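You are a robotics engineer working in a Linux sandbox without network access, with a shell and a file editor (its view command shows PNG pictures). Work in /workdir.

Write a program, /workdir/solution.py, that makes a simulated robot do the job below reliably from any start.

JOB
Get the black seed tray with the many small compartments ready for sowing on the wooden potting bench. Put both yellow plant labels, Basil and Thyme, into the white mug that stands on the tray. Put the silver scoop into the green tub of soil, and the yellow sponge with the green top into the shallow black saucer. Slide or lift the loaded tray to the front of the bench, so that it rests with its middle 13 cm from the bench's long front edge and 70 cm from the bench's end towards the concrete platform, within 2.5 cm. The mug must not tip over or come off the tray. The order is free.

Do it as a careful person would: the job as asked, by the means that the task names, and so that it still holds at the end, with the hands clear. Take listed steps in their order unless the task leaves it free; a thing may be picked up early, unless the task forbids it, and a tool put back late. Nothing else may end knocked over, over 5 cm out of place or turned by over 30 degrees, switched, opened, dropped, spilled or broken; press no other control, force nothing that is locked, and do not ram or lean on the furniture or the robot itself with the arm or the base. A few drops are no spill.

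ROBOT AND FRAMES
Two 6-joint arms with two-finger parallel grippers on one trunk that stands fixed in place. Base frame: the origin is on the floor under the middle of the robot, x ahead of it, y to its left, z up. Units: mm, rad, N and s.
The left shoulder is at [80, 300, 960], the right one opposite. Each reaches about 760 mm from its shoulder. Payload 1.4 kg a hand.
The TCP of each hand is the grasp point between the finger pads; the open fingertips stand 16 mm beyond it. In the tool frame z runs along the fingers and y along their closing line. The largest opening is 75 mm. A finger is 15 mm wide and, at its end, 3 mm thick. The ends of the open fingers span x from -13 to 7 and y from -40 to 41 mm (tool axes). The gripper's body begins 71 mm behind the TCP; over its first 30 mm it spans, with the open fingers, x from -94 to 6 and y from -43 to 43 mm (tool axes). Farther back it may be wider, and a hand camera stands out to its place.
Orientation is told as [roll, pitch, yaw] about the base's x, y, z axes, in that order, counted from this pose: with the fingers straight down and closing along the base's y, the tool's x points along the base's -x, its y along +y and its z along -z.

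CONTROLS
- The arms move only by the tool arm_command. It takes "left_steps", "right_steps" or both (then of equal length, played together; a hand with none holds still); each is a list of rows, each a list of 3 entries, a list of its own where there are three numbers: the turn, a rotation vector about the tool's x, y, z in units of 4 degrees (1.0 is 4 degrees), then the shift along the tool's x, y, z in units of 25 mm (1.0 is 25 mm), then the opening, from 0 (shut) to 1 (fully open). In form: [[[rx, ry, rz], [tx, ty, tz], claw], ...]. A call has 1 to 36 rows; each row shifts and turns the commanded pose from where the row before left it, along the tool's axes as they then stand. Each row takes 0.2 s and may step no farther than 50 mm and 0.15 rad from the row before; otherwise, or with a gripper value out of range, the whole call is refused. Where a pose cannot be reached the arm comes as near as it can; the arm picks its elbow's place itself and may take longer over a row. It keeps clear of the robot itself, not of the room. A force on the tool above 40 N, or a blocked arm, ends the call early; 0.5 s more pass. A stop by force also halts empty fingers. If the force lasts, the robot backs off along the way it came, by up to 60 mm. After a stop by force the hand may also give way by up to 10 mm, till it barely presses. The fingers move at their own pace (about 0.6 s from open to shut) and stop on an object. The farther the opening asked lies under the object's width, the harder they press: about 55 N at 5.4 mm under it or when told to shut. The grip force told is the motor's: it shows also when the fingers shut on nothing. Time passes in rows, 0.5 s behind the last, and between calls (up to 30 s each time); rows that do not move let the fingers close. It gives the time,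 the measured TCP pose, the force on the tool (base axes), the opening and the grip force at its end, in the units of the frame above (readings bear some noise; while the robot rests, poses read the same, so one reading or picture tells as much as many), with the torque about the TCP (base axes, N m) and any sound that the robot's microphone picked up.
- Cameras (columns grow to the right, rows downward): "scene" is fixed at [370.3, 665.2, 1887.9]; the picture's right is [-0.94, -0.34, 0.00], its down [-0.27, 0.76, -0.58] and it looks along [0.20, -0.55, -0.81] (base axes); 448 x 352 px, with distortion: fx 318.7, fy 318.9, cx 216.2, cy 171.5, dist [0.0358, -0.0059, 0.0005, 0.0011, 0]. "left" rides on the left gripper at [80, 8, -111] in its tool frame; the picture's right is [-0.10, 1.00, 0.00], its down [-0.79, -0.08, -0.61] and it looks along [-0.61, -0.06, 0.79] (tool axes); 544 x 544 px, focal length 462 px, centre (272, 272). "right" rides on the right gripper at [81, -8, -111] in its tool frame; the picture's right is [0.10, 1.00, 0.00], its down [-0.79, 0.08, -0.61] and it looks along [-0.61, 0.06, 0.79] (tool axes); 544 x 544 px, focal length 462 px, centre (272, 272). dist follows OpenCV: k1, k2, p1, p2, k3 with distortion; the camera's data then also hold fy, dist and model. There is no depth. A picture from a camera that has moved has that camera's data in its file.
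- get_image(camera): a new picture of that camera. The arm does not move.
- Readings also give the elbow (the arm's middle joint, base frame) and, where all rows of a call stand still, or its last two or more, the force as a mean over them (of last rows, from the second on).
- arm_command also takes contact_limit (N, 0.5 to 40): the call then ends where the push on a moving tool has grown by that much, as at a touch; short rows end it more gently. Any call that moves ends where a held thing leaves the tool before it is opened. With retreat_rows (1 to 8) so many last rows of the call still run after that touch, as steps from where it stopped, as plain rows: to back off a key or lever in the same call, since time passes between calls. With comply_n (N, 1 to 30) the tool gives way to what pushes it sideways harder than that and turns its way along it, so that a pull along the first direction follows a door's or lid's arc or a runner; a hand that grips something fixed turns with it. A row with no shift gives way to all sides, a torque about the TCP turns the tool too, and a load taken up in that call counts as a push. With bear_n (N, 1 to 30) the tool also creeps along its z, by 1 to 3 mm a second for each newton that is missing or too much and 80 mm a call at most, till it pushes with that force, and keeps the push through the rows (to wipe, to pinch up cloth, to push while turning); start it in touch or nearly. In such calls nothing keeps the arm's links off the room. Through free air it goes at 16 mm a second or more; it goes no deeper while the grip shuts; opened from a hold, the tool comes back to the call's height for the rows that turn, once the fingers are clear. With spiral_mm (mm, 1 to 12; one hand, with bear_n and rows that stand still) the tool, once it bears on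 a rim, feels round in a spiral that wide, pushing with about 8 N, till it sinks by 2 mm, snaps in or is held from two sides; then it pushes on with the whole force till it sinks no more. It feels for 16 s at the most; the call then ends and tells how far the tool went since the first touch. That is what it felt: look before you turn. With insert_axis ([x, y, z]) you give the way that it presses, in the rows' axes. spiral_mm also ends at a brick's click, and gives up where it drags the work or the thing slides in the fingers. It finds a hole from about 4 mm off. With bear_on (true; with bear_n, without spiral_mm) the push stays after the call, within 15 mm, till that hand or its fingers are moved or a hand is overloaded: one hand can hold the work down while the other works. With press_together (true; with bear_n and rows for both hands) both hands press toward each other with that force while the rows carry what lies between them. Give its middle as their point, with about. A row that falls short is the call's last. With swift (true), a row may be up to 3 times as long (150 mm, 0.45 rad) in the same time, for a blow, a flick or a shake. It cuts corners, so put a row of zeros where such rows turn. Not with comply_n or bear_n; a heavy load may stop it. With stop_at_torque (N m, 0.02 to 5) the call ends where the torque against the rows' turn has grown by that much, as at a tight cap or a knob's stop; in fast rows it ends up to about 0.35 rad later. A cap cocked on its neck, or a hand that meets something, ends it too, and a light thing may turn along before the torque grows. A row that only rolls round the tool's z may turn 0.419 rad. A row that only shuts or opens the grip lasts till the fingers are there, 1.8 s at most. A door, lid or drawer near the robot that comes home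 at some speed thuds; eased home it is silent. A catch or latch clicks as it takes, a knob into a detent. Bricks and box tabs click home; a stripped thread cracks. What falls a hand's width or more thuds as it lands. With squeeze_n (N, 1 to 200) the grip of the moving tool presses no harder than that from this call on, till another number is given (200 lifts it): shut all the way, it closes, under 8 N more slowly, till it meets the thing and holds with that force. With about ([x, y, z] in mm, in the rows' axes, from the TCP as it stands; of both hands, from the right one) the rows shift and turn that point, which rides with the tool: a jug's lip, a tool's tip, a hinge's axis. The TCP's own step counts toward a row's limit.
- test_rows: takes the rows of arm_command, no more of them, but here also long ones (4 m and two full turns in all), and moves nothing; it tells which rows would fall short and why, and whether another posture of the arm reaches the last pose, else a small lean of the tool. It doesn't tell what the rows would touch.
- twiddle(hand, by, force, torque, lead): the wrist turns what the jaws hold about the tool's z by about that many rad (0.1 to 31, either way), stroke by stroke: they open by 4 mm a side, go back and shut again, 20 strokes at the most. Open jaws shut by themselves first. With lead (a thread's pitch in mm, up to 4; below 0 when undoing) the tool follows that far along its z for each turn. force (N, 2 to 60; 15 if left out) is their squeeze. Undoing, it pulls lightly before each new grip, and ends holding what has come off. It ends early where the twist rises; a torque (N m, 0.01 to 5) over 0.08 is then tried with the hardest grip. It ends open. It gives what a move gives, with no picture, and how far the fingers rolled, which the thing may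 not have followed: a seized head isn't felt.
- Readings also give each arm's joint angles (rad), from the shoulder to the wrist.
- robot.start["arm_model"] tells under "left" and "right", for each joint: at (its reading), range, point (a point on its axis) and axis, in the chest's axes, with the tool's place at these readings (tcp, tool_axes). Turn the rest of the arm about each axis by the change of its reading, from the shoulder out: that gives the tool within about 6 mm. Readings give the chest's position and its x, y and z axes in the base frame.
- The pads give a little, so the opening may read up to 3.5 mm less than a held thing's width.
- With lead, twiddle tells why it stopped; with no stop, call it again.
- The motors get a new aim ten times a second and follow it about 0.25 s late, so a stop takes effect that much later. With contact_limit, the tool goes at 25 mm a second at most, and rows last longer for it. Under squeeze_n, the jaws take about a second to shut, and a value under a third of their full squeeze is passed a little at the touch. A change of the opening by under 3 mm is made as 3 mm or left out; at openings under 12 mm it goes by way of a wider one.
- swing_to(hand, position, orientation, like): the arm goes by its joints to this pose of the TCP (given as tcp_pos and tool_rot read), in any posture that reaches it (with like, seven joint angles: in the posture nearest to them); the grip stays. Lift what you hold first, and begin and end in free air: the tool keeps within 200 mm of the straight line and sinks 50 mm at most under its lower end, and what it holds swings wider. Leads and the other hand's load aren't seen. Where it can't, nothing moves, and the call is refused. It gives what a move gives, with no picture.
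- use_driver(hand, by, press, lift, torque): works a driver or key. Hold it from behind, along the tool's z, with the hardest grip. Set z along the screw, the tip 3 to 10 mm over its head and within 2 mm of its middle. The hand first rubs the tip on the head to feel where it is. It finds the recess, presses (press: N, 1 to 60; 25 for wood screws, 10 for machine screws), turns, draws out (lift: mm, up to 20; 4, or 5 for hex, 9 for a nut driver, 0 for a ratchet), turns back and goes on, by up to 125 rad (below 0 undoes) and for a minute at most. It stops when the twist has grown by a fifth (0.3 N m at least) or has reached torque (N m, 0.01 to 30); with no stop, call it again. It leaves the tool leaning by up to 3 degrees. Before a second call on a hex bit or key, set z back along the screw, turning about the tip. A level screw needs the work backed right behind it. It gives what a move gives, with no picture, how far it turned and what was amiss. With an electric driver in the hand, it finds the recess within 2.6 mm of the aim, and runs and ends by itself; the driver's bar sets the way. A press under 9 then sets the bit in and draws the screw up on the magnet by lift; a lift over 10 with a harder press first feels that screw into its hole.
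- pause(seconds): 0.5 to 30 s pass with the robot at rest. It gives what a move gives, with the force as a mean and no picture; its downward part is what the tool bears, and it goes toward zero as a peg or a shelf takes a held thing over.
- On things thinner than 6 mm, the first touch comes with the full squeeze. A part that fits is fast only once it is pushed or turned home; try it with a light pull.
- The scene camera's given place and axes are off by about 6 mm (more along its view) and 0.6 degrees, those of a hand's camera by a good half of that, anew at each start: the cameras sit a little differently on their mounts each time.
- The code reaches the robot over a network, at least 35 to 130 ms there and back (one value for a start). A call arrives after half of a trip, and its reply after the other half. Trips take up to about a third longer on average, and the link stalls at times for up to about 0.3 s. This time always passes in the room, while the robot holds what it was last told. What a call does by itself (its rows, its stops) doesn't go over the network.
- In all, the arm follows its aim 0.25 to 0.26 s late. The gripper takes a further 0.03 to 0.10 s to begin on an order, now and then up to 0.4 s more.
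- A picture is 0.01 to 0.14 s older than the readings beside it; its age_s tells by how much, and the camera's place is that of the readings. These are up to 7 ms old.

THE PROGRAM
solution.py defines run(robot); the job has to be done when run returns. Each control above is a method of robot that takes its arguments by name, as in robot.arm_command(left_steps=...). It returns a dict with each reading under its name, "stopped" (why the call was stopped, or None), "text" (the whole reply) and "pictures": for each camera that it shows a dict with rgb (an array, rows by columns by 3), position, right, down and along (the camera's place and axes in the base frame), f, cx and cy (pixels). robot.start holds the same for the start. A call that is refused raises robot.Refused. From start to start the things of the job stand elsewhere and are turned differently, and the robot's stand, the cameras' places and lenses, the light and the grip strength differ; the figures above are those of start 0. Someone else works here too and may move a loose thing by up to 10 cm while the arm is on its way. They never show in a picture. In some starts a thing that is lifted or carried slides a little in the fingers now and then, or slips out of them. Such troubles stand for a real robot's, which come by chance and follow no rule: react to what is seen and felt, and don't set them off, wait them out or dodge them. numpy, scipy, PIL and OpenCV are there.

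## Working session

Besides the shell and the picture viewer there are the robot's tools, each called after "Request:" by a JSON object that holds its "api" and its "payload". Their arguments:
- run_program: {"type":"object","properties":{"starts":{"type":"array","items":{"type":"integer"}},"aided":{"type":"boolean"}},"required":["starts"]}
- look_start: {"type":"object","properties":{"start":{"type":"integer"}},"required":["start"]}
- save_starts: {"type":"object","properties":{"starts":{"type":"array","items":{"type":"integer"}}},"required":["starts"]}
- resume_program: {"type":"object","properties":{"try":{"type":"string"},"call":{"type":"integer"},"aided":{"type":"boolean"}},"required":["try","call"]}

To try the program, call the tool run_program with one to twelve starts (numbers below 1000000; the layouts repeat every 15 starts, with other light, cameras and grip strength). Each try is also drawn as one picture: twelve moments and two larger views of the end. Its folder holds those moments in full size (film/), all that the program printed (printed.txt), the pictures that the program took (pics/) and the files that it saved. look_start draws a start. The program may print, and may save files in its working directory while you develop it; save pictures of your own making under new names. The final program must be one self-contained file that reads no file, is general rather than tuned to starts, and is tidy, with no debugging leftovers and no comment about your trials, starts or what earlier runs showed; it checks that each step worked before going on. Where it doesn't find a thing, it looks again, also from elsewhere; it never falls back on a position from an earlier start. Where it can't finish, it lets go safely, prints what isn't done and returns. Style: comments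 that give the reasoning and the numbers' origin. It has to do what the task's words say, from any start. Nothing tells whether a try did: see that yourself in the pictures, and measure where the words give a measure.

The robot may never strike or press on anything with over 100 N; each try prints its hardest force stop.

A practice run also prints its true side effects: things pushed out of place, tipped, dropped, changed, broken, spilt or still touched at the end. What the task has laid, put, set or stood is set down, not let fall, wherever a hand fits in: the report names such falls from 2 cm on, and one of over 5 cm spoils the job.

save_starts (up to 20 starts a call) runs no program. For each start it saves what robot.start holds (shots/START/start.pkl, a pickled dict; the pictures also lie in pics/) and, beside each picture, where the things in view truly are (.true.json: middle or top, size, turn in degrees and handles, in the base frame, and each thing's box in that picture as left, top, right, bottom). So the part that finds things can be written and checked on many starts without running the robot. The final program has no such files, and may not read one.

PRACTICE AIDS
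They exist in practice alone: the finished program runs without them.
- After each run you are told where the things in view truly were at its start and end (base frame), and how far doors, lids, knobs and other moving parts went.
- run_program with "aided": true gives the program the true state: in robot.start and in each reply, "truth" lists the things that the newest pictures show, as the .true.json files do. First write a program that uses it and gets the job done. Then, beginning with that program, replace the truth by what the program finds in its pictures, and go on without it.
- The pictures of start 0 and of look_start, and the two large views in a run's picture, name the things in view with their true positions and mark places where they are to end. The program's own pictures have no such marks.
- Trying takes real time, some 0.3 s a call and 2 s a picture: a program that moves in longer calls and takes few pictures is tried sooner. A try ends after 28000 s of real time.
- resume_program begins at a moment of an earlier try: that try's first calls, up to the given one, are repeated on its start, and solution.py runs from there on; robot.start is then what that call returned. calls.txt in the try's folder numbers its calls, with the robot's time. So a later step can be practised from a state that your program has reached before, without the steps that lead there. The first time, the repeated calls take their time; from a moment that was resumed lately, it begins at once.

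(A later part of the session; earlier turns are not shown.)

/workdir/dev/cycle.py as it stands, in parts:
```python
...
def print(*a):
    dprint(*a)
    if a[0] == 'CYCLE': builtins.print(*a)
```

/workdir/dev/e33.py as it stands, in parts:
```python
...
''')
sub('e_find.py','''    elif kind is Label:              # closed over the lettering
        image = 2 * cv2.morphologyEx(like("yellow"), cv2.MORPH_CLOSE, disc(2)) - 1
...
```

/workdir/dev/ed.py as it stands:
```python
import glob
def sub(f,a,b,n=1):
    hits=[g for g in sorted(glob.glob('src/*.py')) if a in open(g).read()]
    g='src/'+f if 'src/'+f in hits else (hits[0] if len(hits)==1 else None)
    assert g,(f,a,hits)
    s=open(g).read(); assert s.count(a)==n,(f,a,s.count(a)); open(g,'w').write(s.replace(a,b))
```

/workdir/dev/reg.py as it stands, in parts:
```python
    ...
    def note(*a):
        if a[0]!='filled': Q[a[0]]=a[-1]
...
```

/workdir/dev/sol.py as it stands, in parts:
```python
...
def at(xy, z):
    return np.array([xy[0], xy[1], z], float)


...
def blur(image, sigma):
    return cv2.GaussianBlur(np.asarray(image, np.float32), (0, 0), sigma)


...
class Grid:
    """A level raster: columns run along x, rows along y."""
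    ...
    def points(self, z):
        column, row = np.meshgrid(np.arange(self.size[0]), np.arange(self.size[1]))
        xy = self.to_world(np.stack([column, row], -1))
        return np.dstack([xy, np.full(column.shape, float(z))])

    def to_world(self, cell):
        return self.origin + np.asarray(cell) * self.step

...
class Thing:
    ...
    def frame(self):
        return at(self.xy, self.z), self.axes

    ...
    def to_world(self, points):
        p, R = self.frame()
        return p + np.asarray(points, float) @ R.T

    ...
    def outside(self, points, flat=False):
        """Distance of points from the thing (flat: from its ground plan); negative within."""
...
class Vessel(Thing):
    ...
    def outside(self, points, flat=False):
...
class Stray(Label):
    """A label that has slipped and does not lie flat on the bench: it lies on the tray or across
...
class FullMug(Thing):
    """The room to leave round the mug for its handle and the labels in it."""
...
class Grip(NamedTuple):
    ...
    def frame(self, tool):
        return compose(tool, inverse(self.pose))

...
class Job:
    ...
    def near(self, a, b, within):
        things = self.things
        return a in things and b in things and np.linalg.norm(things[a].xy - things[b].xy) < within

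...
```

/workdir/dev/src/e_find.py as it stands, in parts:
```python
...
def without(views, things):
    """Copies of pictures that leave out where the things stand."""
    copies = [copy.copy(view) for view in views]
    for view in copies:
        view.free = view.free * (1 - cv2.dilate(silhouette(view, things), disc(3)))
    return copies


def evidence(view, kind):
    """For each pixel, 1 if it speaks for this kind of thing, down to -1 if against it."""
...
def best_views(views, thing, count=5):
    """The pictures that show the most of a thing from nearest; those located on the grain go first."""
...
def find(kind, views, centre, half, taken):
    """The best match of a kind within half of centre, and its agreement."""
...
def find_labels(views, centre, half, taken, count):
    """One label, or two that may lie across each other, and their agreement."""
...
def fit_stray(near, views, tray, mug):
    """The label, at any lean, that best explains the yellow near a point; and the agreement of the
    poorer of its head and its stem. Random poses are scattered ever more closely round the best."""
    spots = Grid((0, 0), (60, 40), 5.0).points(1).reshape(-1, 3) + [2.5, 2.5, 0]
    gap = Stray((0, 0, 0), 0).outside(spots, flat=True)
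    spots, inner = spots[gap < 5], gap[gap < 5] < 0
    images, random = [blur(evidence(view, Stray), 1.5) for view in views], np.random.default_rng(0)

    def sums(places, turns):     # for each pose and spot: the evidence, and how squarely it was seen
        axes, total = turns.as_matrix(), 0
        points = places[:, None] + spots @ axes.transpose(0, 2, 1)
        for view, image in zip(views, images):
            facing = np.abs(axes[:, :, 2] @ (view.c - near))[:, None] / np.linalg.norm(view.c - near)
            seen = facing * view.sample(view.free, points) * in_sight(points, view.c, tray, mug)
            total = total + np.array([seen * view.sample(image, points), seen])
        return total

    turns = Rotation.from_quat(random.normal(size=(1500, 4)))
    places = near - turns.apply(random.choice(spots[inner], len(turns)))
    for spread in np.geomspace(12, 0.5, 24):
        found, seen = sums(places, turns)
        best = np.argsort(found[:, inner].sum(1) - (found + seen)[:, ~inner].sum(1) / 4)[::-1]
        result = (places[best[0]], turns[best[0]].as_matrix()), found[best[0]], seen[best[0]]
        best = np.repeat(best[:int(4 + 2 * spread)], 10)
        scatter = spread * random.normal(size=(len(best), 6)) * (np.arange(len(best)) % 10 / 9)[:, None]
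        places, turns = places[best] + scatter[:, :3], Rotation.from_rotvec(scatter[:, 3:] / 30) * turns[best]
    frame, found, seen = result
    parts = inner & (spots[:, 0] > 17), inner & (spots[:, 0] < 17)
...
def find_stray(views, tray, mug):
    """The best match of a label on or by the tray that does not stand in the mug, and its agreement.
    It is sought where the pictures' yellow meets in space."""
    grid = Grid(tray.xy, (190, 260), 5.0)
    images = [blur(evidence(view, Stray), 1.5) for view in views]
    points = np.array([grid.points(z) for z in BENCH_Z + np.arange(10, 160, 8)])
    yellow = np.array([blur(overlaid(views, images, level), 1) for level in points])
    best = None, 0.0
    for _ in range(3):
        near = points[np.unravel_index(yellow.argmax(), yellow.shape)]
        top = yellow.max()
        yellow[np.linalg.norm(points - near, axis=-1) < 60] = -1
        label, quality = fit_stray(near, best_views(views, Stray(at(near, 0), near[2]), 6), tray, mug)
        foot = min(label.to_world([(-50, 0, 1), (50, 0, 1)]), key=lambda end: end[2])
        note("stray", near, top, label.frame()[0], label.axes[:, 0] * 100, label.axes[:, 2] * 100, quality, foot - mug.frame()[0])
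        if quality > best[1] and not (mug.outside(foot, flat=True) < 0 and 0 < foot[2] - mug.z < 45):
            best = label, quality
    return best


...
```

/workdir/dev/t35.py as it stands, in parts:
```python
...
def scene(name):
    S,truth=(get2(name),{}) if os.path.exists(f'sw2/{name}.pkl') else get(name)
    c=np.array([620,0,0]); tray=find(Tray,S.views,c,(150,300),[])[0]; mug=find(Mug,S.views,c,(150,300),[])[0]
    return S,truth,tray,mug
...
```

View /workdir/dev/b.png

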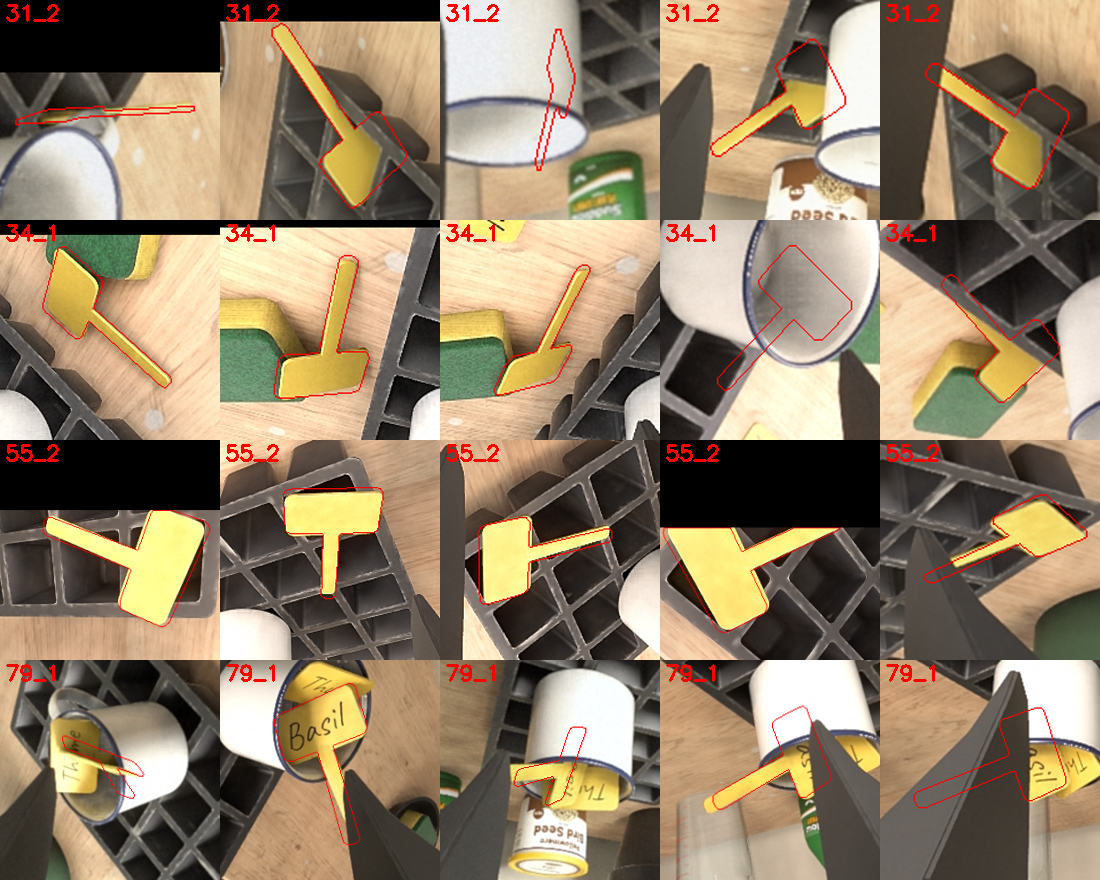

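```bash
cd /workdir/dev; cat > e34.py <<'E'
from ed import sub
sub('e_find.py','''    spots = Grid((0, 0), (60, 40), 5.0).points(1).reshape(-1, 3) + [2.5, 2.5, 0]
    gap = Stray((0, 0, 0), 0).outside(spots, flat=True)
    spots, inner = spots[gap < 5], gap[gap < 5] < 0
    images, random = [blur(evidence(view, Stray), 1.5) for view in views], np.random.default_rng(0)
''','''    images, random = [blur(evidence(view, Stray), 1.5) for view in views], np.random.default_rng(0)
    spots = random.uniform((-60, -40, 1), (60, 40, 1), (700, 3))     # on the label and just round it
    gap = Stray((0, 0, 0), 0).outside(spots, flat=True)
    spots, inner = spots[gap < 4], gap[gap < 4] < 0
''')
sub('e_find.py','np.geomspace(12, 0.5, 24)','np.geomspace(12, 0.5, 36)')
sub('e_find.py','''        label, quality = fit_stray(near, best_views(views, Stray(at(near, 0), near[2]), 6), tray, mug)
        foot = min(label.to_world([(-50, 0, 1), (50, 0, 1)]), key=lambda end: end[2])
        note("stray", near, top, label.frame()[0], label.axes[:, 0] * 100, label.axes[:, 2] * 100, quality, foot - mug.frame()[0])
        if quality > best[1] and not (mug.outside(foot, flat=True) < 0 and 0 < foot[2] - mug.z < 45):
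''','''        label, quality = fit_stray(near, best_views(views, Stray(at(near, 0), near[2]), 9), tray, mug)
        middle = label.frame()[0]        # of one that stands in the mug, it lies 17 mm or more under the rim
        in_mug = mug.outside(middle, flat=True) < 0 and middle[2] < mug.z + mug.hollow[3] - 8
        note("stray", near, top, middle, label.axes[:, 0] * 100, label.axes[:, 2] * 100, quality, in_mug)
        if quality > best[1] and not in_mug and tray.outside(middle, flat=True) < 70:
''')
E
python3 e34.py; python3 build.py; python3 t35.py 017_start31_2 017_start34_1 019_start55_2 026_start79_1 026_start79_2;  cat > t36.py <<'E'
from t35 import *
import t35
for name in sys.argv[1:]:
  try:
    sol.note=lambda *a:None
    S,truth,tray,mug=scene(name)
    sp,q=find(Sponge,S.views,np.array([640,-250,0]),(150,250),[tray]); views=without(S.views,[sp])
    L,q=find_labels(without(views,[tray,FullMug(mug.pose)]),np.array([620,-100,0]),(185,400),[tray],1)
    if q>0.75:
        L2,q2=find_labels(without(views,[tray,FullMug(mug.pose)]),np.array([620,-100,0]),(185,400),[tray],2)
        if q2>0.75 and np.linalg.norm(L2[0].xy-L2[1].xy)>8: print(name,'two flat',flush=True); continue
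        views=without(views,L)
    log=[]; sol.note=lambda *a:log.append((round(float(a[2]),2),round(float(a[6]),2),'in' if a[7] else 'OUT',int(a[3][2])))
    s,q=find_stray(views,tray,mug); print(name,'%.2f'%q,s and (s.frame()[0]-mug.frame()[0]),log,flush=True)
  except Exception as e: print(name,'ERR',repr(e)[:80],flush=True)
E
python3 - <<'E' > names.txt
import glob,os
n=[os.path.basename(f)[:-4] for f in sorted(glob.glob('sw/*.pkl')+glob.glob('sw2/*.pkl'))]
last={}
for x in n:
    if not x.endswith('_0'): last[x.rsplit('_',1)[0]]=x
print(' '.join(last.values()))
E
wc -w names.txt
```

```text
017_start31_2 [([560.0, -170.0, 881.0], 0.0, 0), ([744.0, 7.0, 933.0], -29.0, 86)]
   stray [789.  18. 922.] 0.36 [743.  13. 933.] [-85.  42. -32.] [-50. -83.  23.] 0.57 False
   stray [719.  33. 922.] 0.29 [742.  11. 935.] [-79.  49. -36.] [-58. -78.  21.] 0.54 False
   stray [ 814.   48. 1018.] 0.14 [ 808.   27. 1024.] [-17.  98. -15.] [-33. -19. -92.] 0.22 False
  -> 0.57 10s
017_start34_1 [([510.0, -170.0, 881.0], 1.0, 0), ([592.0, -66.0, 894.0], 85.0, 143)]
   stray [633. -72. 914.] 1.29 [640. -83. 905.] [-51.  79. -33.] [-9. 34. 94.] 0.29 False
   stray [ 598. -112.  946.] 0.77 [623. -80. 906.] [  4.  91. -41.] [  5. -41. -91.] 0.6 False
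   stray [ 653. -132.  898.] -0.0 [632. -43. 878.] [ -6. -85.  52.] [-90. -18. -39.] 0.55 False
  -> 0.6 11s
019_start55_2 [([547.0, 186.0, 931.0], -107.0, 180), ([520.0, -180.0, 881.0], 0.0, 0)]
   stray [500. 192. 930.] 0.99 [533. 185. 932.] [-95.  31.  -2.] [ -3.  -1. 100.] 0.84 False
   stray [560. 177. 930.] 0.55 [534. 184. 933.] [-95.  31.  -4.] [   5.    3. -100.] 0.87 False
   stray [ 820.  177. 1010.] 0.35 [864. 151. 989.] [25. 96. -9.] [-52.   5. -85.] 0.55 False
  -> 0.87 12s
026_start79_1 []
   stray [ 566.   28. 1026.] 1.04 [568.  36. 979.] [55. 19. 81.] [-84.  10.  54.] 0.3 True
   stray [611.  33. 986.] 0.83 [577.  29. 979.] [60. 37. 71.] [-70. -18.  69.] 0.3 True
   stray [ 536.  -27. 1034.] 0.14 [ 560.    3. 1014.] [ 57.  69. -45.] [-63.  72.  30.] 0.86 False
  -> 0.86 11s
026_start79_2 []
   stray [ 590.   23. 1002.] 1.07 [569.  41. 979.] [48. 10. 87.] [ 88.  -7. -47.] 0.22 True
   stray [ 540.   38. 1034.] 0.75 [570.  40. 978.] [47. 12. 87.] [ 88.  -6. -47.] 0.17 True
   stray [ 535.  -22. 1034.] 0.45 [ 567.    2. 1012.] [ 47.  79. -38.] [-70.  60.  39.] 0.79 False
  -> 0.79 11s
51 names.txt
```

```bash
cd /workdir; md5sum solution.py; wc -l solution.py; ls; ls dev | head -100; diff -rq dev/src dev/src_v7
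```

```text
cf5e7587ce7477a7410defc4a847aac2  solution.py
1897 solution.py
dev
pics
runs
shots
solution.py
start0
T15.pkl
T16.pkl
T17.pkl
T18.pkl
T19.pkl
T20.pkl
T21.pkl
T22.pkl
T23.pkl
T24.pkl
T25.pkl
T26.pkl
T27.pkl
T28.pkl
T29.pkl
a.png
aim2.py
aimchk.py
b.png
ba0.py
back.py
base0.py
base1.py
build.py
c1.txt
c2.py
c2.txt
cacheall.sh
cmpast.py
cov.py
cycle.py
dbg.py
drop.py
e31.py
e32.py
e33.py
e34.py
e_find_stray.txt
ed.py
ev.py
exp.py
frompics.py
home.py
jumps.py
kin.py
mont.py
moved.py
mugs.py
mugs2.py
names.txt
nudge.py
o1.txt
o2.txt
plan0.py
plan1.py
plan2.py
poses.pkl
r0.txt
r1.txt
reg.py
replay.py
scoops.pkl
seen.py
show.py
slips.py
sol.py
split.py
src
src_v1
src_v2
src_v3
src_v4
src_v5
src_v6
src_v7
st
stop.py
sv.py
sw
sw.py
sw2
t1.py
t10.py
t11.py
t12.py
t13.py
t14.py
t15.py
t16.py
t17.py
t18.py
t19.py
t2.py
t20.py
t21.py
t22.py
t23.py
t24.py
t25.py
t26.py
Files dev/src/c_things.py and dev/src_v7/c_things.py differ
Files dev/src/e_find.py and dev/src_v7/e_find.py differ
```

```bash
cd /workdir; sed -n 1,520p solution.py
```

```text
"""Get the seed tray ready for sowing.

The arms' readings are off by degrees, so the hand cameras are located on the bench's wood grain
instead (Survey), and everything is found and handled in that frame. Things are found by laying
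their known shapes over the colours of the pictures. Each grip is chosen from many by the reach
and the room that it needs, and each thing is looked at again just before it is touched, since it
may have been moved. After any trouble, and at the end, the whole bench is looked over afresh.

Lengths are in mm; angles are in rad, but yaw, tilt, spin and the like are in degrees.
"""
import collections
import contextlib
import copy
import itertools
from typing import NamedTuple

import cv2
import numpy as np
from scipy.spatial.distance import cdist
from scipy.spatial.transform import Rotation

BENCH_Z, BOARD = 880.0, 48.0         # height and thickness of the bench top, as measured
UP = np.array([0.0, 0.0, 1.0])


class Failed(Exception):
    """A step could not be done."""


TROUBLE = Failed, cv2.error, ValueError      # the last two come of a picture that shows nothing usable


# ---------------------------------------------------------------- rotations and kinematics

FINGERS_DOWN = np.diag([-1.0, 1.0, -1.0])


def rot(vector):
    return Rotation.from_rotvec(vector).as_matrix()


def rot_vector(matrix):
    return Rotation.from_matrix(matrix).as_rotvec()


def turn(axis, angle):
    """Rotation by an angle (rad) about axis 0, 1 or 2."""
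    i, j = (axis + 1) % 3, (axis + 2) % 3
    matrix = np.eye(3)
    matrix[i, i] = matrix[j, j] = np.cos(angle)
    matrix[j, i] = np.sin(angle)
    matrix[i, j] = -matrix[j, i]
    return matrix


def skew(v):
    """Cross-product matrix of a vector, or of each of several."""
    return np.cross(np.eye(3), np.asarray(v)[..., None, :])


def attitude(yaw, tilt, spin=0.0):
    """Tool axes (degrees): fingers swung by tilt from straight down towards the heading yaw,
    then spun about themselves. Without spin they close level, and the camera trails behind."""
    yaw, tilt, spin = np.radians([yaw, tilt, spin])
    return turn(2, yaw) @ turn(1, -tilt) @ FINGERS_DOWN @ turn(2, spin)


def heading(yaw):
    """The level unit vector at a yaw."""
    return np.array([np.cos(np.radians(yaw)), np.sin(np.radians(yaw)), 0.0])


def bearing(vector):
    """The yaw of a vector."""
    return float(np.degrees(np.arctan2(vector[1], vector[0])))


def wrap(degrees, period=360.0):
    return (degrees + period / 2) % period - period / 2


def at(xy, z):
    return np.array([xy[0], xy[1], z], float)


# Link lengths and joint ranges, from robot.start["arm_model"]. The joints are: swivel, shoulder,
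# elbow, wrist pitch, wrist yaw, roll; the elbow is straight at a reading of ELBOW_BEND.
SWIVEL = {"left": np.array([60.0, 300.0, 960.0]), "right": np.array([60.0, -300.0, 960.0])}
SHOULDER_AHEAD, UPPER_ARM, FOREARM, WRIST_LINK, ELBOW_BEND = 20.0, 264.0, 252.2, 73.8, 0.2403
WRIST = np.array([-44.1, 0.0, -166.7])       # where the yaw and roll axes meet, tool axes
JOINT_LOW = np.array([-2.5, -1.536, 0.24, -1.536, -1.536, -2.059])
JOINT_HIGH = np.array([2.5, 2.059, 3.054, 1.536, 1.536, 2.059])


def skeleton(side, q):
    """A point on each joint's axis, the axes, and the tool's pose."""
    plane = turn(2, q[0])
    upper, fore, link = q[1], q[1] + q[2] - ELBOW_BEND, q[1] + q[2] + q[3]
    points = [SWIVEL[side]]
    for length, angle in ((SHOULDER_AHEAD, np.pi / 2), (UPPER_ARM, upper), (FOREARM, fore),
                          (WRIST_LINK, link), (0.0, 0.0)):
        points.append(points[-1] + length * plane @ [np.sin(angle), 0.0, np.cos(angle)])
    pitched = plane @ turn(1, link)
    R = pitched @ turn(0, q[4]) @ turn(2, q[5])
    axes = [UP, plane[:, 1], plane[:, 1], plane[:, 1], pitched[:, 0], R[:, 2]]
    return np.array(points), np.array(axes), (points[-1] - R @ WRIST, R)


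def joints(side, p, R):
    """Joint angles for a tool pose, and how far (rad) they stay inside their ranges.
    That slack is negative for a pose out of reach."""
    w = p + R @ WRIST - SWIVEL[side]
    swivel = np.arctan2(w[1], w[0])
    M = turn(2, -swivel) @ R
    link = np.arctan2(M[0, 2], M[2, 2]) % (2 * np.pi)
    ahead = np.hypot(w[0], w[1]) - SHOULDER_AHEAD - WRIST_LINK * np.sin(link)
    above = w[2] - WRIST_LINK * np.cos(link)
    cosine = (ahead ** 2 + above ** 2 - UPPER_ARM ** 2 - FOREARM ** 2) / (2 * UPPER_ARM * FOREARM)
    bend = np.arccos(np.clip(cosine, -1, 0.985))                # the elbow stays 10 degrees bent
    upper = np.arctan2(ahead, above) - np.arctan2(FOREARM * np.sin(bend),
                                                  UPPER_ARM + FOREARM * np.cos(bend))
    q = np.array([swivel, upper, bend + ELBOW_BEND, link - upper - bend - ELBOW_BEND,
                  np.arcsin(np.clip(-M[1, 2], -1, 1)), np.arctan2(M[1, 0], M[1, 1])])
    slack = np.minimum(q - JOINT_LOW, JOINT_HIGH - q)
    slack[2] = min(JOINT_HIGH[2] - q[2], 1.5 * (1 - cosine))    # 0.1 is 9 mm short of a straight elbow
    return q, float(slack.min())


def within_reach(side, pose):
    """The pose itself, or the nearest one that the arm can take."""
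    q = joints(side, *pose)[0]
    return skeleton(side, np.clip(q, JOINT_LOW + 0.01, JOINT_HIGH - 0.01))[2]


# ---------------------------------------------------------------- pictures

def blur(image, sigma):
    return cv2.GaussianBlur(np.asarray(image, np.float32), (0, 0), sigma)


def ramp(value, low, high):
    """0 at low, 1 at high, straight between them."""
    return np.clip((value - low) / (high - low), 0, 1).astype(np.float32)


def disc(radius):
    return cv2.getStructuringElement(cv2.MORPH_ELLIPSE, (2 * radius + 1, 2 * radius + 1))


class Grid:
    """A level raster: columns run along x, rows along y."""

    def __init__(self, centre, half, step):
        half = np.broadcast_to(half, 2)
        self.origin, self.step = np.asarray(centre, float)[:2] - half, step
        self.size = tuple(int(n) for n in np.ceil(2 * half / step))

    def points(self, z):
        column, row = np.meshgrid(np.arange(self.size[0]), np.arange(self.size[1]))
        xy = self.to_world(np.stack([column, row], -1))
        return np.dstack([xy, np.full(column.shape, float(z))])

    def to_world(self, cell):
        return self.origin + np.asarray(cell) * self.step

    def to_cell(self, xy):
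        return (np.asarray(xy)[..., :2] - self.origin) / self.step


class Camera:
    """A pinhole at c, with axes R (columns: right, down, along)."""

    def __init__(self, c, R, f, centre):
        self.c, self.R, self.f, self.centre = c, R, f, centre

    def project(self, points):
        """Pixels of points; those beside or behind the camera land far outside the picture."""
        local = (np.asarray(points, float) - self.c) @ self.R
        depth = np.maximum(local[..., 2:], np.abs(local[..., :2]).max(-1, keepdims=True) / 4 + 1e-3)
        return local[..., :2] / depth * self.f + self.centre

    def rays(self, pixels):
        """Directions in the camera's axes."""
        xy = (np.asarray(pixels, float) - self.centre) / self.f
        return np.concatenate([xy, np.ones_like(xy[..., :1])], -1)

    def on_level(self, pixels, z):
        """Where the pixels' rays meet the height z."""
        d = self.rays(pixels) @ self.R.T
        return self.c + d * ((z - self.c[2]) / np.minimum(d[..., 2:], -1e-3))

    def sample(self, image, points):
        """An image of this view, read at an array (rows x columns) of points; 0 outside."""
        pixels = self.project(points).astype(np.float32)
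        return cv2.remap(image, pixels[..., 0], pixels[..., 1], cv2.INTER_LINEAR)


# ---------------------------------------------------------------- locating the hands on the wood grain

# The hand cameras' axes in the tool frame and the pixels near which the open fingertips show,
# from the robot's description. TIP is the point of a finger that stands highest in the picture.
MOUNT_AXES = {side: Rotation.from_matrix([[0.098 * s, -0.787, -0.610], [0.995, 0.077 * s, 0.060 * s],
                                          [0.0, -0.612, 0.790]]).as_matrix()
              for side, s in (("left", -1), ("right", 1))}
MOUNT_PLACE = {"left": np.array([80.3, 7.8, -111.1]), "right": np.array([80.3, -7.8, -111.1])}
TIP = np.array([7.0, 38.75, 12.0])
# Outline of what an open gripper hides, as seen by the right camera; the left one's is its mirror.
GRIPPER_OUTLINE = np.array([(0, 320), (95, 250), (132, 178), (166, 178), (168, 270), (150, 412),
                            (280, 420), (282, 475), (372, 482), (370, 250), (384, 198), (418, 198),
                            (460, 268), (544, 335), (544, 544), (0, 544)])


class View(Camera):
    """A hand camera's picture, with the arm's reading and the grain's features."""

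    def __init__(self, picture, side, reading, opening):
        axes = np.array([picture["right"], picture["down"], picture["along"]], float).T
        super().__init__(np.array(picture["position"], float), axes, picture["f"],
                         np.array([picture["cx"], picture["cy"]]) - 0.5)      # pixel centres are whole
        self.rgb = np.asarray(picture["rgb"])
        self.side, self.reading, self.opening = side, reading, opening
        self.located = False
        hidden = np.zeros(self.rgb.shape[:2], np.uint8)
        for closed in (0.0, 0.5, 1.0):       # the fingers move inward by 1.65 px for each mm shut
            outline = GRIPPER_OUTLINE.astype(float)
            inward = np.where(outline[:, 0] < 290, 1, -1) * (outline[:, 0] % 544 > 0)
            outline[:, 0] += inward * closed * (75 - opening) * 1.65
            cv2.fillPoly(hidden, [outline.astype(np.int32)], 1)
        self.free = 1 - (hidden if side == "right" else hidden[:, ::-1])

    def hide(self, balls):
        """Leaves out the pixels behind balls (x, y, z, radius), such as those round the other arm."""
        self.free = self.free.copy()
        depths = (balls[:, :3] - self.c) @ self.R[:, 2]
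        for pixel, depth, radius in zip(self.project(balls[:, :3]), depths, balls[:, 3]):
            if depth > radius:
                cv2.circle(self.free, tuple(int(n) for n in pixel), int(self.f * radius / depth), 0, -1)

    def sort_colours(self):
        """How much each pixel (0 to 255) is of each colour. Exposure and tint vary even within
        a picture, so most colours are judged against the wood round about. Each ramp spans the
        gap between the values of one material and those of the others."""
        r, g, b = blur(self.rgb, 0.8).transpose(2, 0, 1)
        pixels = np.dstack(np.meshgrid(np.arange(544), np.arange(544)))
        # Surely wood: what lies over the bench, is light, and has no strong colour.
        seed = (self.free > 0) & (self.on_level(pixels, BENCH_Z)[..., 0] > 430)
        seed &= (r > g - 3) & (g < b + 62) & (g < 1.9 * b) & (r > 0.55 * np.percentile(r, 97))

        def round_about(value, where, usual):        # a local mean; usual stands in where no wood shows
            small = cv2.resize(np.dstack([value * where, where]).astype(np.float32), (68, 68),
                               interpolation=cv2.INTER_AREA)
            usual = small.sum((0, 1)) + np.float32([usual, 1])
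            field = cv2.resize(blur(small, 5) + 0.02 * usual / usual[1], (544, 544))
            return field[..., 0] / field[..., 1]

        tinted = seed & (r > b + 18)
        washed_out = seed & (g > 248)        # in the lamp's glare the wood is all but white
        light, chroma = r / round_about(r, tinted, 200), (r - b) / round_about(r - b, tinted, 65)
        green = ramp((g - np.maximum(r, b)) / (g + 15), 0.04, 0.11)
        blue = ramp((b - np.maximum(r, g)) / (b + 15), 0.08, 0.18)
        yellow = ramp(g - b - round_about(g - b, tinted | washed_out, 35), 13, 31) * (1 - green)
        # Yellow in the shade differs from wood only by its depth of colour and its hue.
        depth, hue = (g - b) / (g + 5), (g - b) / np.maximum(r - b, 10)
        ochre = (ramp(depth - round_about(depth, tinted, 0.25), 0.1, 0.2)
                 * ramp(hue - round_about(hue, tinted, 0.5), 0.02, 0.07))
        sponge = np.maximum(green + yellow, ochre)
        plain = (1 - sponge) * (1 - blue)
        black = plain * ramp(light, 0.85, 0.65) * ramp(chroma, 0.45, 0.28)
        silver = plain * ramp(light, 0.45, 0.6) * ramp(chroma / np.minimum(light, 1), 0.75, 0.5)
        silver *= 1 - ramp(g, 248, 254) * ramp(b, 248, 236)      # washed-out wood still lacks some blue
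        wood = plain * ramp(light, 0.4, 0.5) * ramp(chroma, 0.25, 0.42)
        # The mug's rim is a thin dark line that is bluer than what lies on either side.
        ridge = cv2.morphologyEx(np.log((b + 12) / (np.maximum(r, g) + 12)), cv2.MORPH_TOPHAT, disc(7))
        rim = ramp(ridge, 0.05, 0.3) * ramp(g / (cv2.dilate(g, disc(5)) + 1), 0.95, 0.8)
        # The tray's ribs are lighter than the cells between them.
        ribs = ramp(cv2.morphologyEx(np.log(g + 12), cv2.MORPH_TOPHAT, disc(12)), 0.05, 0.4)
        shares = dict(green=green, blue=blue, yellow=yellow, black=black, silver=silver, wood=wood,
                      sponge=sponge, metal=np.minimum(silver + black, 1), rim=rim,
                      ribs=ribs * ramp(light, 1.0, 0.8))
        self.likeness = {name: (255 * share * self.free).astype(np.uint8) for name, share in shares.items()}

    def find_grain(self, front):
        """SIFT features of the wood, taken from above so that they match across viewpoints.
        Wood that shows before x = front may be the bench's apron or shelf, and is left out."""
        self.pixels, self.descriptors = np.zeros((0, 2)), None
        wood = (self.likeness["wood"] > 127).astype(np.float32)
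        wood = cv2.erode(cv2.morphologyEx(wood, cv2.MORPH_CLOSE, disc(3)) * self.free, disc(4))
        row, column = np.nonzero(wood[::8, ::8])
        ground = self.on_level(np.c_[column, row] * 8, BENCH_Z)
        ground = ground[self.resolves(ground) & (ground[:, 0] > front)]
        if len(ground) < 60:
            return
        low, high = ground.min(0)[:2] - 10, ground.max(0)[:2] + 10
        grid = Grid((low + high) / 2, (high - low) / 2, 0.7)
        points = grid.points(BENCH_Z)
        mask = (self.sample(wood, points) > 0.99) & self.resolves(points) & (points[..., 0] > front)
        mask = mask.astype(np.float32)
        grey = self.sample(np.log(self.rgb[..., 1:].mean(2, dtype=np.float32) + 10), points)

        def smooth(image, sigma):
            return blur(image * mask, sigma) / (blur(mask, sigma) + 1e-6)

        # The grain is what varies over 1 to 6 mm; it is brought to one contrast in light and shade.
        detail = (smooth(grey, 1) - smooth(grey, 8)) * mask
        detail /= np.sqrt(smooth(detail ** 2, 16) + 1e-5)
        image = np.clip(128 + 40 * detail, 0, 255).astype(np.uint8)
        sift = cv2.SIFT_create(3000, contrastThreshold=0.02)
        found = sift.detect(image, cv2.erode(mask, disc(3)).astype(np.uint8))
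        keys = list({key.pt: key for key in found}.values())
        for key in keys:
            key.angle = 0.0          # all pictures are turned alike, so the features need not be
        if keys:
            keys, self.descriptors = sift.compute(image, keys)
            xy = grid.to_world([key.pt for key in keys])
            self.pixels = self.project(np.c_[xy, np.full(len(xy), BENCH_Z)])

    def resolves(self, points):
        """Whether the grain shows there: a pixel is at most 2.2 mm long on the bench."""
        squared = ((points - self.c) ** 2).sum(-1)
        return squared < 2.2 * self.f * max(self.c[2] - BENCH_Z, 1)


class Survey:
    """Finds the true poses of all hand pictures together, and with them each arm's errors.

    Two pictures of the same grain must agree on the bench's plane, and each pose must agree with
    its reading plus a smooth error, which is linear in the terms of error_terms()."""

    # Expected sizes: joint offsets, turns of the hand alone (rad), shifts (mm), sag with reach.
    TERM_SIZE = np.r_[[0.012] * 6, [0.02, 0.06, 0.06, 0.06], [0.01] * 3, [5.0] * 9, [0.01] * 3]
    POSE_NOISE = np.r_[[1.2] * 3, [0.004] * 3]       # play in the joints, mm and rad
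    PIXEL_NOISE = 1.0

    def __init__(self):
        self.views, self.pairs = [], []
        self.mount = dict(MOUNT_PLACE)
        self.front = 500.0               # grain counts from this x on, till the bench's edge is known
        self.anchors = []
        self.error = {side: np.zeros(len(self.TERM_SIZE)) for side in SWIVEL}

    @staticmethod
    def error_terms(side, p, R):
        """Columns: shift and turn of the tool for a unit of each source of error."""
        points, axes, _ = skeleton(side, joints(side, p, R)[0])
        twist = np.hstack([np.cross(axes, p - points), axes]).T
        link = np.array([axes[4], axes[3], np.cross(axes[4], axes[3])]).T
        turns = np.hstack([axes[[0, 3, 4, 5]].T, R])
        shifts = np.hstack([np.eye(3), link, R])
        load = np.linalg.norm((points[-1] + p)[:2] / 2 - points[1:4, :2], axis=1) / 400
        return np.hstack([twist, np.vstack([0 * turns, turns]), np.vstack([shifts, 0 * shifts]),
                          twist[:, 1:4] * load])

    def to_true(self, side, p, R):
        e = self.error_terms(side, p, R) @ self.error[side]
        return p + e[:3], rot(e[3:]) @ R

    def to_reading(self, side, p, R):
        guess = p, R
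        for _ in range(3):
            e = self.error_terms(side, *guess) @ self.error[side]
            guess = p - e[:3], rot(-e[3:]) @ R
        return guess

    def tool_of(self, view):
        R = view.R @ MOUNT_AXES[view.side].T
        return view.c - R @ self.mount[view.side], R

    def add(self, view, hidden):
        """Ties a picture to the five earlier ones that share the most grain with it."""
        p, R = self.to_true(view.side, *view.reading)
        view.c, view.R = p + R @ self.mount[view.side], R @ MOUNT_AXES[view.side]
        view.hide(hidden)
        view.terms = self.error_terms(view.side, *view.reading)
        view.sort_colours()
        view.find_grain(self.front)
        if len(view.pixels) >= 30:
            ground = view.on_level(view.pixels, BENCH_Z)
            shared = [(other.sample(other.free, ground[None])[0] * other.resolves(ground)).sum()
                      if len(other.pixels) >= 30 else 0 for other in self.views]
            for index in np.argsort(shared)[::-1][:5]:
                if shared[index] > 30:
                    self.match(view, ground, index)
        self.views.append(view)
        self.solve()
        while self.pairs:            # a pair that no poses can reconcile was matched wrongly
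            misfit = [np.median(np.abs(self.transfer(self.views[i], self.views[j], *points)[1]))
                      for i, j, *points in self.pairs]
            if max(misfit) < 0.55:       # of the noise; wrong pairs come to about 0.7
                break
            del self.pairs[int(np.argmax(misfit))]
            self.solve()

    def match(self, view, ground, index):
        """Pairs two pictures if 18 features agree on one plane, far more than do by chance."""
        other = self.views[index]
        theirs = other.on_level(other.pixels, BENCH_Z)
        near = cdist(ground, theirs) < 70                       # 6 degrees twice over, at 300 mm
        found = cv2.BFMatcher().knnMatch(view.descriptors, other.descriptors, 2, near.astype(np.uint8))
        pairs = np.array([(best[0].queryIdx, best[0].trainIdx) for best in found
                          if len(best) == 2 and best[0].distance < 0.8 * best[1].distance], int)
        if len(pairs) < 18:
            return
        inliers = cv2.findHomography(ground[pairs[:, 0], :2], theirs[pairs[:, 1], :2], cv2.RANSAC, 1.2)[1]
        pairs = pairs[inliers[:, 0] > 0]
        if len(pairs) >= 18:
            pairs = pairs[np.linspace(0, len(pairs) - 1, min(len(pairs), 80)).astype(int)]
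            self.pairs.append((len(self.views), index, view.rays(view.pixels[pairs[:, 0]]),
                               other.pixels[pairs[:, 1]]))
            view.located = other.located = True

    def solve(self):
        """Gauss-Newton over six numbers for each picture and the errors of both arms."""
        count, terms = 6 * len(self.views), len(self.TERM_SIZE)
        slots = {side: count + terms * k + np.arange(terms) for k, side in enumerate(SWIVEL)}
        for _ in range(12):
            H, g = np.zeros((count + 2 * terms,) * 2), np.zeros(count + 2 * terms)

            def fold_in(columns, J, residual):
                H[np.ix_(columns, columns)] += J.T @ J
                g[columns] += J.T @ residual

            for side in SWIVEL:
                fold_in(slots[side], np.diag(1 / self.TERM_SIZE), self.error[side] / self.TERM_SIZE)
            for k, view in enumerate(self.views):
                p, R = self.tool_of(view)
                residual = np.r_[p - view.reading[0], rot_vector(R @ view.reading[1].T)]
                residual = (residual - view.terms @ self.error[view.side]) / self.POSE_NOISE
                J = np.hstack([np.eye(6), -view.terms])
                J[:3, 3:6] = -skew(p - view.c)
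                trust = (1 + (residual ** 2).mean() / 4) ** -0.5     # a hand that presses is bent
                fold_in(np.r_[6 * k:6 * k + 6, slots[view.side]],
                        trust * J / self.POSE_NOISE[:, None], trust * residual)
            for k, place in enumerate(self.anchors):
                fold_in(np.r_[6 * k:6 * k + 2], np.eye(2), self.views[k].c[:2] - place)
            for i, j, rays, pixels in self.pairs:
                fold_in(np.r_[6 * i:6 * i + 6, 6 * j:6 * j + 6],
                        *self.transfer(self.views[i], self.views[j], rays, pixels))
            step = -np.linalg.solve(H, g)
            for view, change in zip(self.views, step[:count].reshape(-1, 6)):
                view.c, view.R = view.c + change[:3], rot(change[3:]) @ view.R
            for side in SWIVEL:
                self.error[side] = self.error[side] + step[slots[side]]
            if np.abs(step[:count]).max() < 0.05:
                break

    def transfer(self, a, b, rays, pixels):
        """Jacobian and residual of grain points carried from picture a over the bench into b."""
        d = rays @ a.R.T
        lever = d * ((BENCH_Z - a.c[2]) / d[:, 2:])
        seen = a.c + lever - b.c
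        local = seen @ b.R
        xy = local[:, :2] / local[:, 2:]
        residual = xy * b.f + b.centre - pixels
        to_pixel = np.concatenate([np.broadcast_to(np.eye(2), (len(d), 2, 2)), -xy[:, :, None]], 2)
        to_pixel = to_pixel @ b.R.T * (b.f / local[:, 2])[:, None, None]
        on_plane = to_pixel @ (np.eye(3) - (d / d[:, 2:])[:, :, None] * UP)
        J = np.concatenate([on_plane, -on_plane @ skew(lever), -to_pixel, to_pixel @ skew(seen)], 2)
        # A far pixel of a spreads over several near ones of b; stray matches are weighed down.
        noise = self.PIXEL_NOISE * np.maximum(1, np.linalg.norm(lever, axis=1) / local[:, 2])
        weight = 1 / np.sqrt(noise ** 2 + (residual ** 2).sum(1))
        return (J * weight[:, None, None]).reshape(-1, 12), (residual * weight[:, None]).ravel()

    def anchor(self):
        """Keeps the frame from drifting along the bench as more pictures come in."""
        self.anchors = [view.c[:2].copy() for view in self.views]

    def calibrate_mount(self, side):
        """The camera sits some mm off its given place; the open fingertips show by how much."""
        views = [view for view in self.views if view.side == side and view.opening > 74]
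        # The dark fingers are the one thing that stays dark in all pictures.
        brightest = np.max([view.rgb[..., 0] for view in views], 0).astype(np.float32)
        rays = []
        for sign in (-1, 1):
            local = (TIP * [1, sign, 1] - MOUNT_PLACE[side]) @ MOUNT_AXES[side]
            u, v = (local[:2] / local[2] * views[0].f + views[0].centre).astype(int)
            window = brightest[v - 35:v + 45, u - 35:u + 35]
            finger = window < (np.median(window[:10]) + np.percentile(window[-15:], 15)) / 2
            _, labels, stats, _ = cv2.connectedComponentsWithStats(finger.astype(np.uint8))
            row, column = np.nonzero(labels == 1 + np.argmax(stats[1:, cv2.CC_STAT_AREA]))
            pixel = [u - 35 + column[row < row.min() + 6].mean(), v - 35 + row.min()]
            rays.append(MOUNT_AXES[side] @ views[0].rays(pixel))
        depths = np.linalg.lstsq(np.c_[-rays[0], rays[1]], [0, 2 * TIP[1], 0], rcond=None)[0]
        place = TIP * [1, 0, 1] - (depths[0] * rays[0] + depths[1] * rays[1]) / 2
        if np.linalg.norm(place - MOUNT_PLACE[side]) < 14:      # four times the usual error
            self.mount[side] = place
            self.solve()


# ---------------------------------------------------------------- the things and their shapes

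def outline(half_u, half_v, corner, z, middle=0.0):
    """Points round a level rounded rectangle."""
    angle = np.radians(np.add.outer([0, 90, 180, 270], np.linspace(0, 90, 7)).ravel())
    u = middle + np.repeat([1, -1, -1, 1], 7) * (half_u - corner) + corner * np.cos(angle)
    v = np.repeat([1, 1, -1, -1], 7) * (half_v - corner) + corner * np.sin(angle)
    return np.c_[u, v, np.full(len(u), float(z))]


def slab(half_u, half_v, corner, low, high, middle=0.0, taper=0.0):
    """A body with that outline at its top, and narrower by taper at its foot."""
    foot = outline(half_u - taper, half_v - taper, max(corner - taper, 1), low, middle)
    return np.vstack([foot, outline(half_u, half_v, corner, high, middle)])


def sections(*rows):
    """A body given by half-round or round cross-sections: place along it, radius, axis height, top."""
    angle = np.radians(np.arange(0, 360, 22.5))
    return np.vstack([np.c_[np.full(len(angle), u), radius * np.cos(angle),
                            np.minimum(axis + radius * np.sin(angle), top)]
                      for u, radius, axis, top in rows])


def outside_box(u, v, half_u, half_v, corner):
    """Signed distance from a rounded rectangle."""
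    a, b = np.abs(u) - half_u + corner, np.abs(v) - half_v + corner
    return np.hypot(np.maximum(a, 0), np.maximum(b, 0)) + np.minimum(np.maximum(a, b), 0) - corner


class Thing:
    """Something that stands at a flat pose (x, y, yaw in degrees) on the level z.
```

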